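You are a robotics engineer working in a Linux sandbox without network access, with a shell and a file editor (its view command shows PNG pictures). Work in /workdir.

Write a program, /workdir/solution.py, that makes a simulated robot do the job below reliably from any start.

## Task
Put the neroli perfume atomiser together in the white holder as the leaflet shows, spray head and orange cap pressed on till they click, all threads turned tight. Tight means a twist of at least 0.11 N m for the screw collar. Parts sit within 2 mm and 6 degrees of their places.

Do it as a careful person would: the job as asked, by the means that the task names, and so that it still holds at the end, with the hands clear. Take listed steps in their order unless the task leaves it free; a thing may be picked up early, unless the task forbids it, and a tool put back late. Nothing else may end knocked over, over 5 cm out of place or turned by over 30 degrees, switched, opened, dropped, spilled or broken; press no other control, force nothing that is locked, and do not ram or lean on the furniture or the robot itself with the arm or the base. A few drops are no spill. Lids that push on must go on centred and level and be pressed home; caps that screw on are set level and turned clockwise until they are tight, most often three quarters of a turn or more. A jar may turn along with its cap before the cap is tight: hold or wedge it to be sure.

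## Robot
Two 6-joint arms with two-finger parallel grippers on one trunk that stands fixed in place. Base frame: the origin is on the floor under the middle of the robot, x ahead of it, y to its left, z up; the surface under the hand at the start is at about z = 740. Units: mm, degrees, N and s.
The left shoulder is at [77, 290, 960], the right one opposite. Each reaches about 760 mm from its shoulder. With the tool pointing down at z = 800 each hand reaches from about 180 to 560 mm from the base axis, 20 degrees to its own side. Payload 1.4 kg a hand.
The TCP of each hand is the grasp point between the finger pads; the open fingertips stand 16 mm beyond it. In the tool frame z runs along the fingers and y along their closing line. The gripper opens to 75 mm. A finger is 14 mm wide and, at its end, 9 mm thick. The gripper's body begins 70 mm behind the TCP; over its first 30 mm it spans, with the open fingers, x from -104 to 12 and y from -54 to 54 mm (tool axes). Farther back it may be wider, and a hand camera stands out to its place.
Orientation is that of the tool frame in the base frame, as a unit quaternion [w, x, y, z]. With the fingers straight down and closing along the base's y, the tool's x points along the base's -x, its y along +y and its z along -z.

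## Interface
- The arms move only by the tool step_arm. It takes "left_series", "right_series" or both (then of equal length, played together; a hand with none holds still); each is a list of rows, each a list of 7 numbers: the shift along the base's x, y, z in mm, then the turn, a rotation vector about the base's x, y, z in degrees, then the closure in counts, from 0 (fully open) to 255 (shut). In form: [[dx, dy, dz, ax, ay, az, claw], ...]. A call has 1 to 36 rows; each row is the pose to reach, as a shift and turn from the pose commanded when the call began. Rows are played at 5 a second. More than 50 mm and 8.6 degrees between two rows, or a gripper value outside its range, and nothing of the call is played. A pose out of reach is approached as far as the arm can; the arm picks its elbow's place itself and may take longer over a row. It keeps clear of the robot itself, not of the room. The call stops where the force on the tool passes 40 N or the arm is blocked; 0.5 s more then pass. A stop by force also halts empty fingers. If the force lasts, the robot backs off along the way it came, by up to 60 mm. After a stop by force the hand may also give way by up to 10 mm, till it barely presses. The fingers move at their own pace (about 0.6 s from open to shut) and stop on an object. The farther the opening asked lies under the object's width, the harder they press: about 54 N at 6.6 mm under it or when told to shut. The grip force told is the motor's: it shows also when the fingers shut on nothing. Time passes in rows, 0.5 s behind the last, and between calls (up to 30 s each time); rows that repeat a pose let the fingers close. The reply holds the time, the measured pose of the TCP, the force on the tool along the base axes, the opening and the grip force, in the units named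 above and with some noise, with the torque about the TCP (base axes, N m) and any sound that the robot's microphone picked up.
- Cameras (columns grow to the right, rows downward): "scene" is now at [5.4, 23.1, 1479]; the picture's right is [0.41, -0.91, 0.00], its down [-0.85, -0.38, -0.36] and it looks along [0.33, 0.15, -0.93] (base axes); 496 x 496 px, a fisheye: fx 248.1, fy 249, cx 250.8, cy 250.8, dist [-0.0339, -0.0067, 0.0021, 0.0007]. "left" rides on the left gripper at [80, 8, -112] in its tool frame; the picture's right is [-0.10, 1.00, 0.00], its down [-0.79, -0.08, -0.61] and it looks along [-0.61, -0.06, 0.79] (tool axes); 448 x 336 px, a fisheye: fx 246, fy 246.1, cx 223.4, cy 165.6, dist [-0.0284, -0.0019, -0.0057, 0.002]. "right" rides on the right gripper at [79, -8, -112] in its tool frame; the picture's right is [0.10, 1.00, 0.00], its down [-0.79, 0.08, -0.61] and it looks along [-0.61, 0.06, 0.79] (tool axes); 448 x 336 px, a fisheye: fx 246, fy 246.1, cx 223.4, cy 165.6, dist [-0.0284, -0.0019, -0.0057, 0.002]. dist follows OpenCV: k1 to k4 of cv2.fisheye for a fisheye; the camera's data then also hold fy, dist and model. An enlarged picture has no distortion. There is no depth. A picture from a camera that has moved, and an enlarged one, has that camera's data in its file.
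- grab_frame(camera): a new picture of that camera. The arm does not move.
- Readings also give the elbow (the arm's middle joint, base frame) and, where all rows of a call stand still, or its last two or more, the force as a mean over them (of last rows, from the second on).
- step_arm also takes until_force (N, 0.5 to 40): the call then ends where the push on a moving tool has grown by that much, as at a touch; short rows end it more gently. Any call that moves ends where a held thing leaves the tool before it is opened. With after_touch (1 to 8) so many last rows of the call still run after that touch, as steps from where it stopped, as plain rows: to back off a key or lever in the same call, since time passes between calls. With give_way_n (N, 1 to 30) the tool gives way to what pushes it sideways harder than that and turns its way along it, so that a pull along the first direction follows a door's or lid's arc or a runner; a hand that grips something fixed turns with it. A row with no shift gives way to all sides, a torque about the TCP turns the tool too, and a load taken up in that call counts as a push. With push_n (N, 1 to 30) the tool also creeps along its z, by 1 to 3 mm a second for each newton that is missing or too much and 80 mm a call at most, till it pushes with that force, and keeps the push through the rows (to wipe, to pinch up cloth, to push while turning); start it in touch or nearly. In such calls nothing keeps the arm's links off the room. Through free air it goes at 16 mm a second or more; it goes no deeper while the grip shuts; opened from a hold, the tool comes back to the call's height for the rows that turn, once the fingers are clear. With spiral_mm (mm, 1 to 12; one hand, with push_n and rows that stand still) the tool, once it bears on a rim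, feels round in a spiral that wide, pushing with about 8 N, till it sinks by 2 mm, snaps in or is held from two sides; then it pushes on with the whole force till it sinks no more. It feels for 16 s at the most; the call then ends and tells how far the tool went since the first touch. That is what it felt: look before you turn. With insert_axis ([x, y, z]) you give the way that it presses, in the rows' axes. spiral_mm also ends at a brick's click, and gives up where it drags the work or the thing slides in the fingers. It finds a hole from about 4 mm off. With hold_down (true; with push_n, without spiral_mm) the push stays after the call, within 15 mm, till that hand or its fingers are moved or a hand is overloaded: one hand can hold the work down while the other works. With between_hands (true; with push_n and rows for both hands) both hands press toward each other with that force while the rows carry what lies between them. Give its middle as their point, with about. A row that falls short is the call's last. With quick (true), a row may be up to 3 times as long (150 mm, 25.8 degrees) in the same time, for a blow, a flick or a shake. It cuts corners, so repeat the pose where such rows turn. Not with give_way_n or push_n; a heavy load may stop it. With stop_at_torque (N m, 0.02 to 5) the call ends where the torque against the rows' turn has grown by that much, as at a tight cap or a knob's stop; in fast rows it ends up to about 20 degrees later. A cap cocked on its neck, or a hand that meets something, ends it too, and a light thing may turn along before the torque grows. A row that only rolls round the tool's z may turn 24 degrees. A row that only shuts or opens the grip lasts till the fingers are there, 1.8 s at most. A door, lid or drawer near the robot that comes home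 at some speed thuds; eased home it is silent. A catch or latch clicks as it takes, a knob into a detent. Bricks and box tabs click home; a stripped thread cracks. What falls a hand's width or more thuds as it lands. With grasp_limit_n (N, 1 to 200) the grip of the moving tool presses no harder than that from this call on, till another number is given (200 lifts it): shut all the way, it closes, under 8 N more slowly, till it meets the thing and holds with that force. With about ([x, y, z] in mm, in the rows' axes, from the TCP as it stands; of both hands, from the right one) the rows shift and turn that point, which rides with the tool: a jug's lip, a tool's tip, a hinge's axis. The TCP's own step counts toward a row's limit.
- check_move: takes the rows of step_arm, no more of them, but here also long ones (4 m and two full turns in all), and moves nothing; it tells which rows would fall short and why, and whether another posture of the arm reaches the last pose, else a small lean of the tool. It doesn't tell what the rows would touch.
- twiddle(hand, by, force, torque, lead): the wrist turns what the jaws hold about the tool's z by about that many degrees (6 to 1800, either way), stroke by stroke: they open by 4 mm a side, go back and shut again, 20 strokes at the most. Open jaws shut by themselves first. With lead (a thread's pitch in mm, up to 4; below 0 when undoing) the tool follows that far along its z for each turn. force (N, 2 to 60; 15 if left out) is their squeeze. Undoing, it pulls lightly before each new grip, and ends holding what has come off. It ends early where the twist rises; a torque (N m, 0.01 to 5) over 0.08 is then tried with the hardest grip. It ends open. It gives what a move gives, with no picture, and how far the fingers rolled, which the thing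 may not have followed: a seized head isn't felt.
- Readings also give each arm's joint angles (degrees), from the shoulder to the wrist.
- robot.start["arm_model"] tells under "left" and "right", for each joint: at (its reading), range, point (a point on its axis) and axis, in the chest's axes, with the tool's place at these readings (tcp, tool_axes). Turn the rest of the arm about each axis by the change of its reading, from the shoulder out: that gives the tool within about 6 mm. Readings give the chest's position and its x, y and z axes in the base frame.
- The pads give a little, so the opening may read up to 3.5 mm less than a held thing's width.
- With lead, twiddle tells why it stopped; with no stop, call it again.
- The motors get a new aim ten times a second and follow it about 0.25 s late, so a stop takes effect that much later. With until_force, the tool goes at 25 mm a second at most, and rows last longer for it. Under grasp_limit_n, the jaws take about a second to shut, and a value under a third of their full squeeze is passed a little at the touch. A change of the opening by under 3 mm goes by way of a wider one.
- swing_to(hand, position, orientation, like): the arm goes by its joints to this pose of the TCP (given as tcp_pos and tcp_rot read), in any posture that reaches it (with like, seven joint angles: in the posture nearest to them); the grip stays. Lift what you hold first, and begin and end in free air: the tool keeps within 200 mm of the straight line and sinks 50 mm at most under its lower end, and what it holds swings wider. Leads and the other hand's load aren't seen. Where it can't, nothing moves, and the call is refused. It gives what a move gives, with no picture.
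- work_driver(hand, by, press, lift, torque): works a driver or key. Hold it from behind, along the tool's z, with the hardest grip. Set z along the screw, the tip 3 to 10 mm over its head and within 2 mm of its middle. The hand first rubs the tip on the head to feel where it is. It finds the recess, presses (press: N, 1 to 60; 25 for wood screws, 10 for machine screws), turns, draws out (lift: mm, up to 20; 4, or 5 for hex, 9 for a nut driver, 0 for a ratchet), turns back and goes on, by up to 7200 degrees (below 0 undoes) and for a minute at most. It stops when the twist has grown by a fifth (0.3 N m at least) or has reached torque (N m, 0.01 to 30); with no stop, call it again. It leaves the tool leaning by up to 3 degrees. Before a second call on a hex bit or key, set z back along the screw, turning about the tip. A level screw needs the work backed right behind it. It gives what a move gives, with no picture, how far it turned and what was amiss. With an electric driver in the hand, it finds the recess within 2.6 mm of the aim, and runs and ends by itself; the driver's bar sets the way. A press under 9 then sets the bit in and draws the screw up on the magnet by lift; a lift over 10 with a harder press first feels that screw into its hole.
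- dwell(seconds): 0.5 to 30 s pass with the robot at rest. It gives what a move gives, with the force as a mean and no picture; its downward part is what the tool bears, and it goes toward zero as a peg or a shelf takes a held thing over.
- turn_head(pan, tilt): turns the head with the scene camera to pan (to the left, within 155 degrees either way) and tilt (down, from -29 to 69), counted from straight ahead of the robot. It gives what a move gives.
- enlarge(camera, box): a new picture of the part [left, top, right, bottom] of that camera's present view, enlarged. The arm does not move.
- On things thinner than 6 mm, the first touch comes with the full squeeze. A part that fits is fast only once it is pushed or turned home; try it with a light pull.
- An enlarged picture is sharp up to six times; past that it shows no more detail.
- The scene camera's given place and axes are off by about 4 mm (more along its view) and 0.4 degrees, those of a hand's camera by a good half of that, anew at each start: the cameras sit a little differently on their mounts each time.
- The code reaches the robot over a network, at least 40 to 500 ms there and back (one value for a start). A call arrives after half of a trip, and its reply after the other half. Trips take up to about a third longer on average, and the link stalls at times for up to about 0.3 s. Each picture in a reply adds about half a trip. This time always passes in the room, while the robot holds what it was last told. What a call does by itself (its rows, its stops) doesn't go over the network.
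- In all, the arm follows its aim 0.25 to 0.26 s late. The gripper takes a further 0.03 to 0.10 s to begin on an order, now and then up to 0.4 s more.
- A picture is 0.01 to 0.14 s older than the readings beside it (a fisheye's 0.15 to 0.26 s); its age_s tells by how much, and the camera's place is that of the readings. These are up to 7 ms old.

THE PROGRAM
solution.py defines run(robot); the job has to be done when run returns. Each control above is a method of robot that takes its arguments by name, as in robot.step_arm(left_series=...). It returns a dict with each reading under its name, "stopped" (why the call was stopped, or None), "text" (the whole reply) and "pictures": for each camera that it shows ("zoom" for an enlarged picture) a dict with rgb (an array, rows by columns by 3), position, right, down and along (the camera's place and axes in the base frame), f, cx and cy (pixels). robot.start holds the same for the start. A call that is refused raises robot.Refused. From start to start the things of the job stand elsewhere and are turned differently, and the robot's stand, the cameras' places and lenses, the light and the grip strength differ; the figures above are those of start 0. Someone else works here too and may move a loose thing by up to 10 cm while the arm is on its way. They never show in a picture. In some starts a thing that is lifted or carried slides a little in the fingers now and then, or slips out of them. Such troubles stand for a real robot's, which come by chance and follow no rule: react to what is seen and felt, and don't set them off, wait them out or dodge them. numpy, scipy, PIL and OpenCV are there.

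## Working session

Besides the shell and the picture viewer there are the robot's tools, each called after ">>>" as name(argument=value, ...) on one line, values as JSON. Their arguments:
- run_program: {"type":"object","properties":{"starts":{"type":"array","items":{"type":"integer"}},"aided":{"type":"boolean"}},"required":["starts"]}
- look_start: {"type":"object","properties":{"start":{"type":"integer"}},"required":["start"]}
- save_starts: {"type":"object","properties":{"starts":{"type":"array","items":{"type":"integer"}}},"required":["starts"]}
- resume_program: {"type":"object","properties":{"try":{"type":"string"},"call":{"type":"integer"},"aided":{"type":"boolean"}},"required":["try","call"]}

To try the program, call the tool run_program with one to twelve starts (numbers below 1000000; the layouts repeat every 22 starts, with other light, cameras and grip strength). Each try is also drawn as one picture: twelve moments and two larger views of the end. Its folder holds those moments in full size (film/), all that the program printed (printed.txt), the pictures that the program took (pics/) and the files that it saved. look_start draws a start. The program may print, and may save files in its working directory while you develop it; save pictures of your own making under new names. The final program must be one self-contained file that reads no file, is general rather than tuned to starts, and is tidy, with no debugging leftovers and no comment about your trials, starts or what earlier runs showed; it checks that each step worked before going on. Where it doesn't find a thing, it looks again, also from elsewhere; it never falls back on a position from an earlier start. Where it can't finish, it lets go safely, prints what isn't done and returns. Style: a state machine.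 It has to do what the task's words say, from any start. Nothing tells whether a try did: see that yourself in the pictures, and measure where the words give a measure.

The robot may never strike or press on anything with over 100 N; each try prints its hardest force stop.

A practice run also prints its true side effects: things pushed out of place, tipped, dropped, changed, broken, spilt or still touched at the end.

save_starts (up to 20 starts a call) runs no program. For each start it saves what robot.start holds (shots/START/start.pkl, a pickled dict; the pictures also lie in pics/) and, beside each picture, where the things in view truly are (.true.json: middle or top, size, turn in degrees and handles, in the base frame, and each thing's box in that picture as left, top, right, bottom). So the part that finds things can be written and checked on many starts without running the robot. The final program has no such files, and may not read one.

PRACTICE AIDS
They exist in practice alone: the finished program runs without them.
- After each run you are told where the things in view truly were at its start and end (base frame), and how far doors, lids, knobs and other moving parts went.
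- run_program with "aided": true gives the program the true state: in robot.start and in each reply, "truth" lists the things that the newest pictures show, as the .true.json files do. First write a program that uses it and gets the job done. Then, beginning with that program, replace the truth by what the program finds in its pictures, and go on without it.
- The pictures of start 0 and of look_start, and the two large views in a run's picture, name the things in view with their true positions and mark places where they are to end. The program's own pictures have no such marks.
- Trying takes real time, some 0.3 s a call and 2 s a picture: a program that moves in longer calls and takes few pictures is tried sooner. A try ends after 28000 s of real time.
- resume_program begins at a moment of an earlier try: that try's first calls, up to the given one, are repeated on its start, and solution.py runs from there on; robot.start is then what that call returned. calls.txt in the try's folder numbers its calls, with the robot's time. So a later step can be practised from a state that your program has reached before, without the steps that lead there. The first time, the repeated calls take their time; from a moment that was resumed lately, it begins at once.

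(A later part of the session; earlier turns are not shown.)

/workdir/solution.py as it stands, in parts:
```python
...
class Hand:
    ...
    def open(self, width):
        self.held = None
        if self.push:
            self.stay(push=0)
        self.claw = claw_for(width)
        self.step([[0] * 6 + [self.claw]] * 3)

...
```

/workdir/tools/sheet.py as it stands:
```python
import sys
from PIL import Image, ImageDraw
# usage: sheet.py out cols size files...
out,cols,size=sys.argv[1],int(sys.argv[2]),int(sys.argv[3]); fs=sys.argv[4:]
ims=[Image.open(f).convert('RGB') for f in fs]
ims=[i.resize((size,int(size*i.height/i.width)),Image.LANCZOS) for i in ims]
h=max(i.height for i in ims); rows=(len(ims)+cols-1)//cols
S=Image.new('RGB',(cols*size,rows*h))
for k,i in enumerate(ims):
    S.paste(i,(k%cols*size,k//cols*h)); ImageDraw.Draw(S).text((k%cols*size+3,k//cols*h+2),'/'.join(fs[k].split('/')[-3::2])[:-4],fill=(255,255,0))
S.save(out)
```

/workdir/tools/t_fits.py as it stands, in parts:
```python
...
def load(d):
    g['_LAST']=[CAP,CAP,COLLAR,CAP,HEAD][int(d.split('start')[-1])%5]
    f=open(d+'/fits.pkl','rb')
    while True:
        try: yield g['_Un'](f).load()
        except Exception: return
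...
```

View /tmp/a.png

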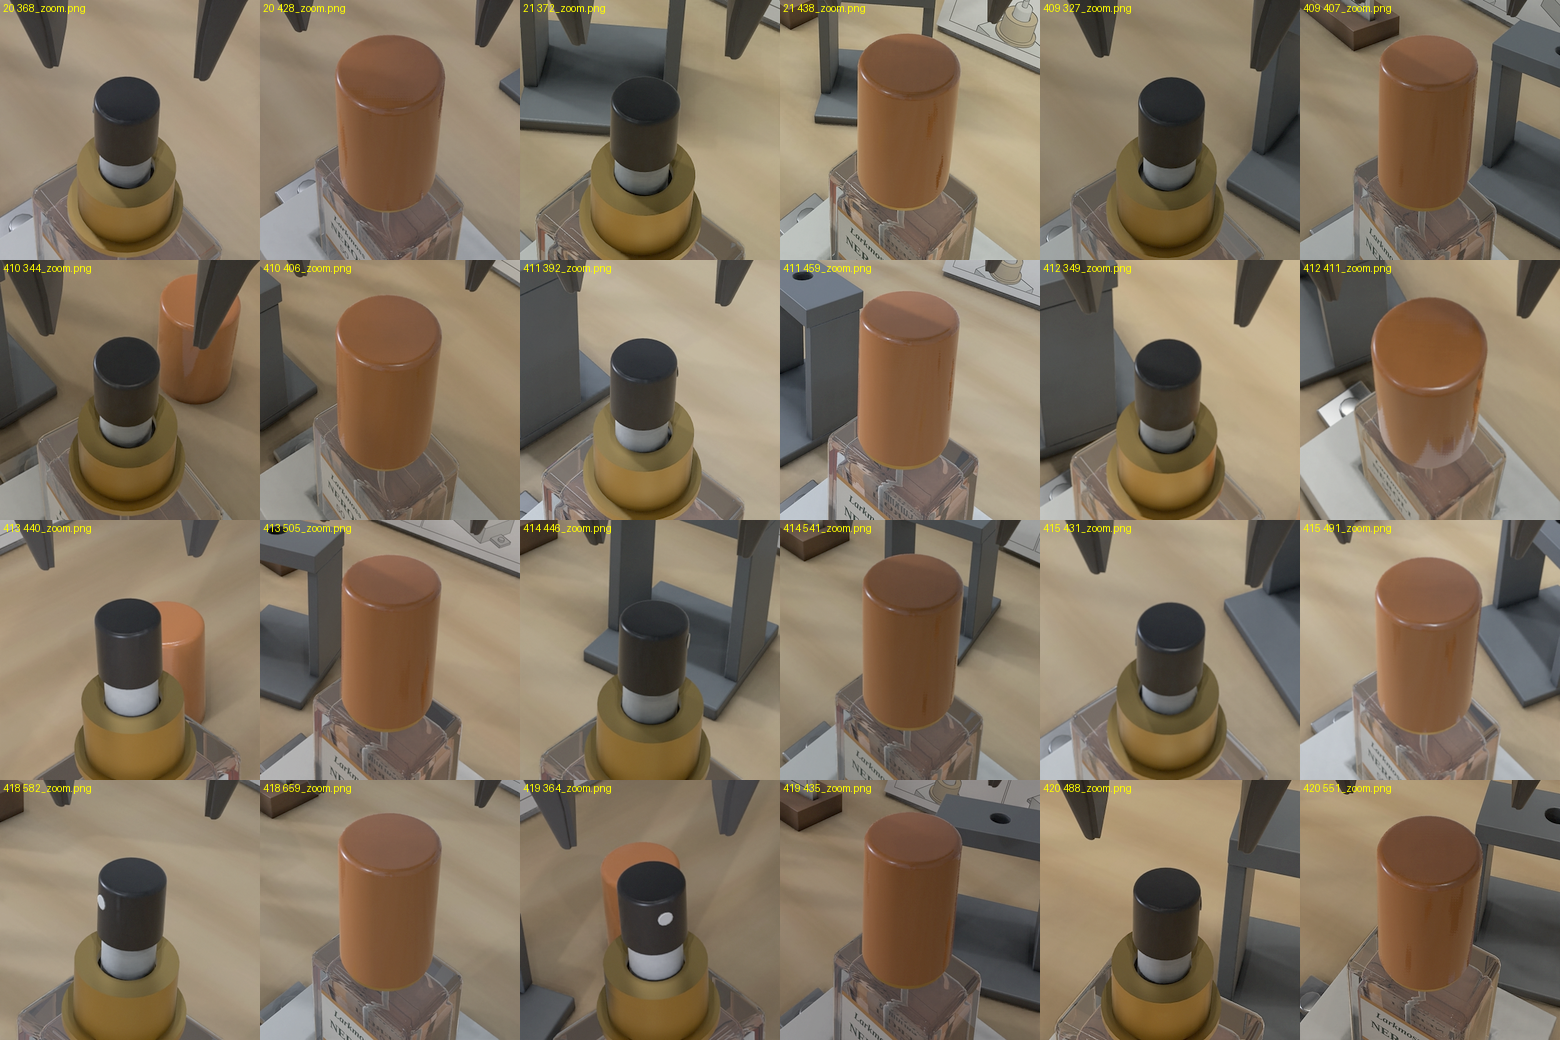

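View /workdir/runs/041_start418/film.png

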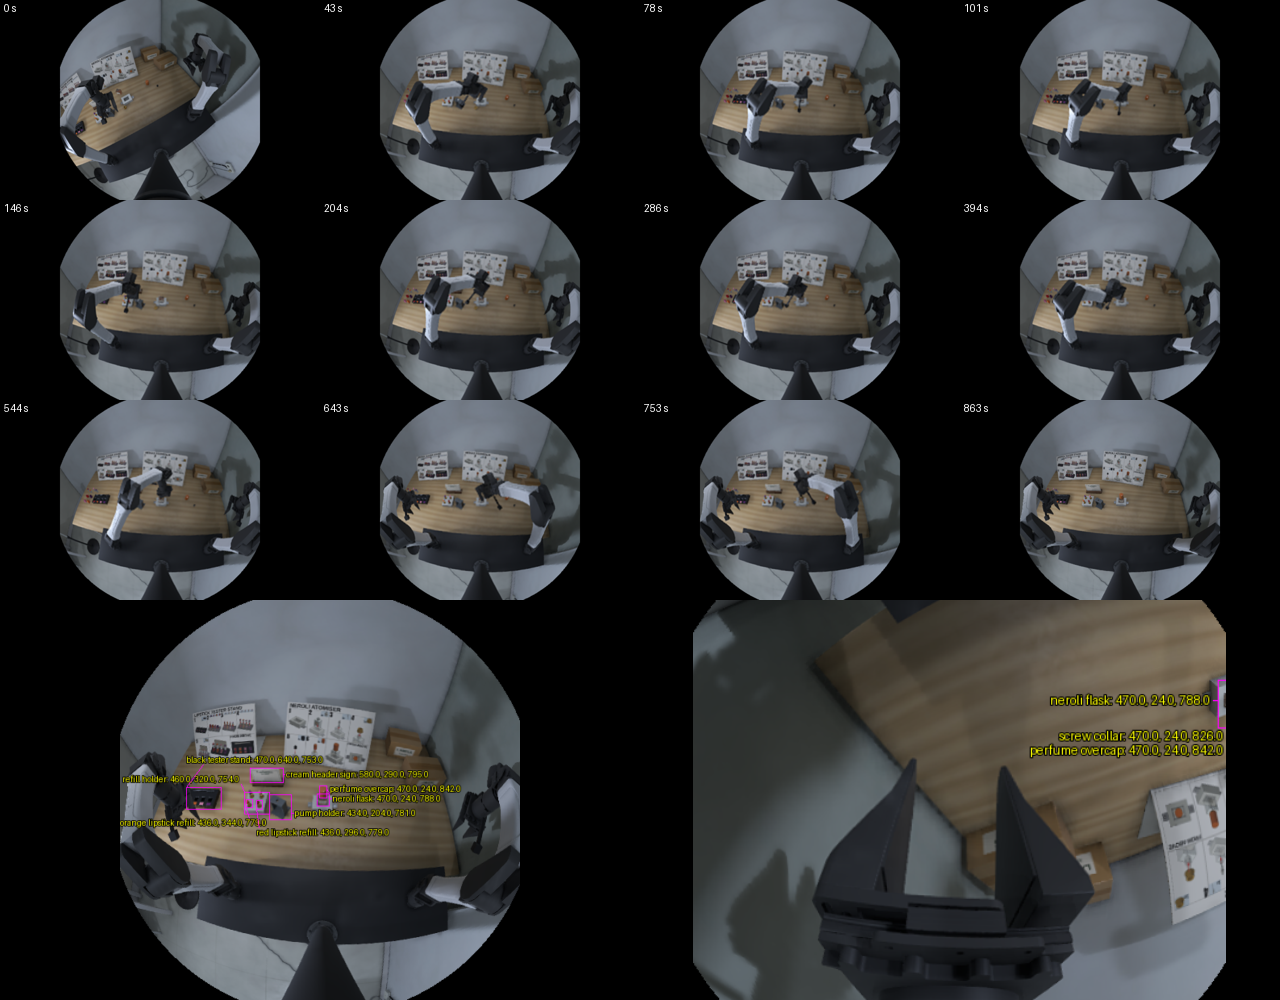

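```bash
cd /workdir; cat > /tmp/v.py <<'E'
import glob,json,sys
from PIL import Image,ImageDraw
import numpy as np
def blocks(s):
    fs=sorted(glob.glob(f'/workdir/runs/041_start{s}/pics/*_zoom.png'),key=lambda f:int(f.split('/')[-1].split('_')[0]))
    hand=[json.load(open(f[:-4]+'.json'))['position'][2]<1300 for f in fs]
    out=[]
    for k,f in enumerate(fs):
        if hand[k]:
            if not hand[k-1]: out.append([])
            out[-1].append(f)
    return out
for s in (418,420): print(s,[[f.split('/')[-1].split('_')[0] for f in b[:4]]+[len(b)] for b in blocks(s)])
E
python3 /tmp/v.py; md5sum solution.py
```

```text
418 [['033', '034', '036', '041', 13], ['124', '128', '143', '148', 11], ['200', '204', '212', '217', 38], ['388', '389', '393', '401', 24], ['502', '503', '505', '509', 4], ['538', '539', '543', '551', 12], ['595', '599', '611', '615', 15]]
420 [['029', '030', '032', '037', 13], ['104', '109', '123', '127', 11], ['186', '192', '206', '210', 4], ['244', '249', '264', '268', 4], ['301', '302', '307', 3], ['329', '330', '335', '343', 24], ['446', '450', '459', '463', 11], ['500', '504', '514', '518', 11]]
0ba1703d60c73df59ed30e653aca5e30  solution.py
```

```bash
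cd /workdir; A=runs/041_start418/pics; B=runs/041_start420/pics; ls $B | grep png | awk -F_ '$1>=240 && $1<=345' | tr '\n' ' '; tools/py tools/sheet.py /tmp/a.png 5 280 $A/503_zoom.png $A/505_zoom.png $A/509_zoom.png $A/538_zoom.png $A/543_zoom.png $B/301_zoom.png $B/302_zoom.png $B/307_zoom.png $B/329_zoom.png $B/335_zoom.png; python3 - <<'E'
import json
for f in ['418/pics/505','418/pics/509','418/pics/538','418/pics/543','420/pics/301','420/pics/302','420/pics/307','420/pics/329','420/pics/335']:
    j=json.load(open(f'/workdir/runs/041_start{f}_zoom.json')); print(f,j['position'],j['along'])
E
```

```text
240_zoom.png 244_zoom.png 249_zoom.png 264_zoom.png 268_zoom.png 290_zoom.png 291_zoom.png 292_zoom.png 293_zoom.png 294_zoom.png 295_zoom.png 296_zoom.png 297_zoom.png 301_zoom.png 302_zoom.png 307_zoom.png 318_zoom.png 319_zoom.png 320_zoom.png 321_zoom.png 322_zoom.png 323_zoom.png 324_zoom.png 325_zoom.png 329_zoom.png 330_zoom.png 335_zoom.png 343_zoom.png 418/pics/505 [252.5, -272.3, 948.1] [0.9296, 0.0448, -0.3658]
418/pics/509 [324.7, -274.4, 841.3] [0.93, 0.0438, -0.3649]
418/pics/538 [220.2, -377.4, 949.0] [0.7251, 0.5712, -0.3845]
418/pics/543 [277.9, -337.5, 840.9] [0.7281, 0.5757, -0.3722]
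420/pics/301 [337.9, -119.8, 963.3] [0.6603, 0.5837, -0.4725]
420/pics/302 [337.5, -118.9, 962.6] [0.6613, 0.5809, -0.4746]
420/pics/307 [378.9, -91.0, 856.5] [0.6597, 0.577, -0.4816]
420/pics/329 [334.1, -6.3, 938.7] [0.9559, 0.0753, -0.2837]
420/pics/335 [419.0, -5.7, 830.5] [0.9545, 0.0825, -0.2866]
```

View /tmp/a.png

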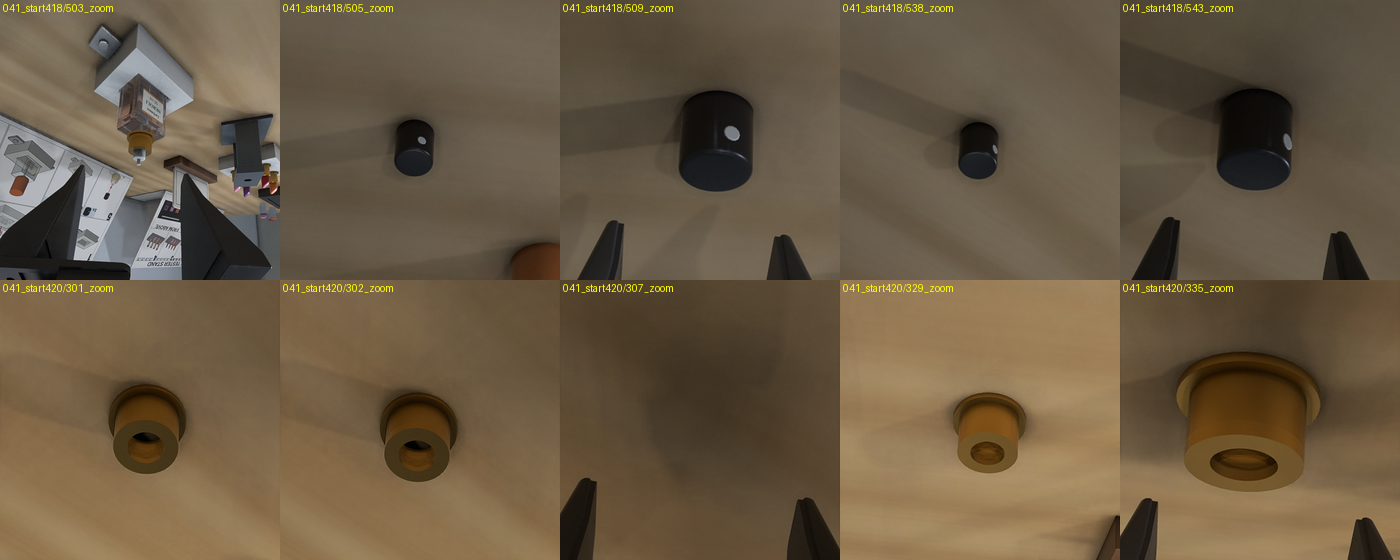

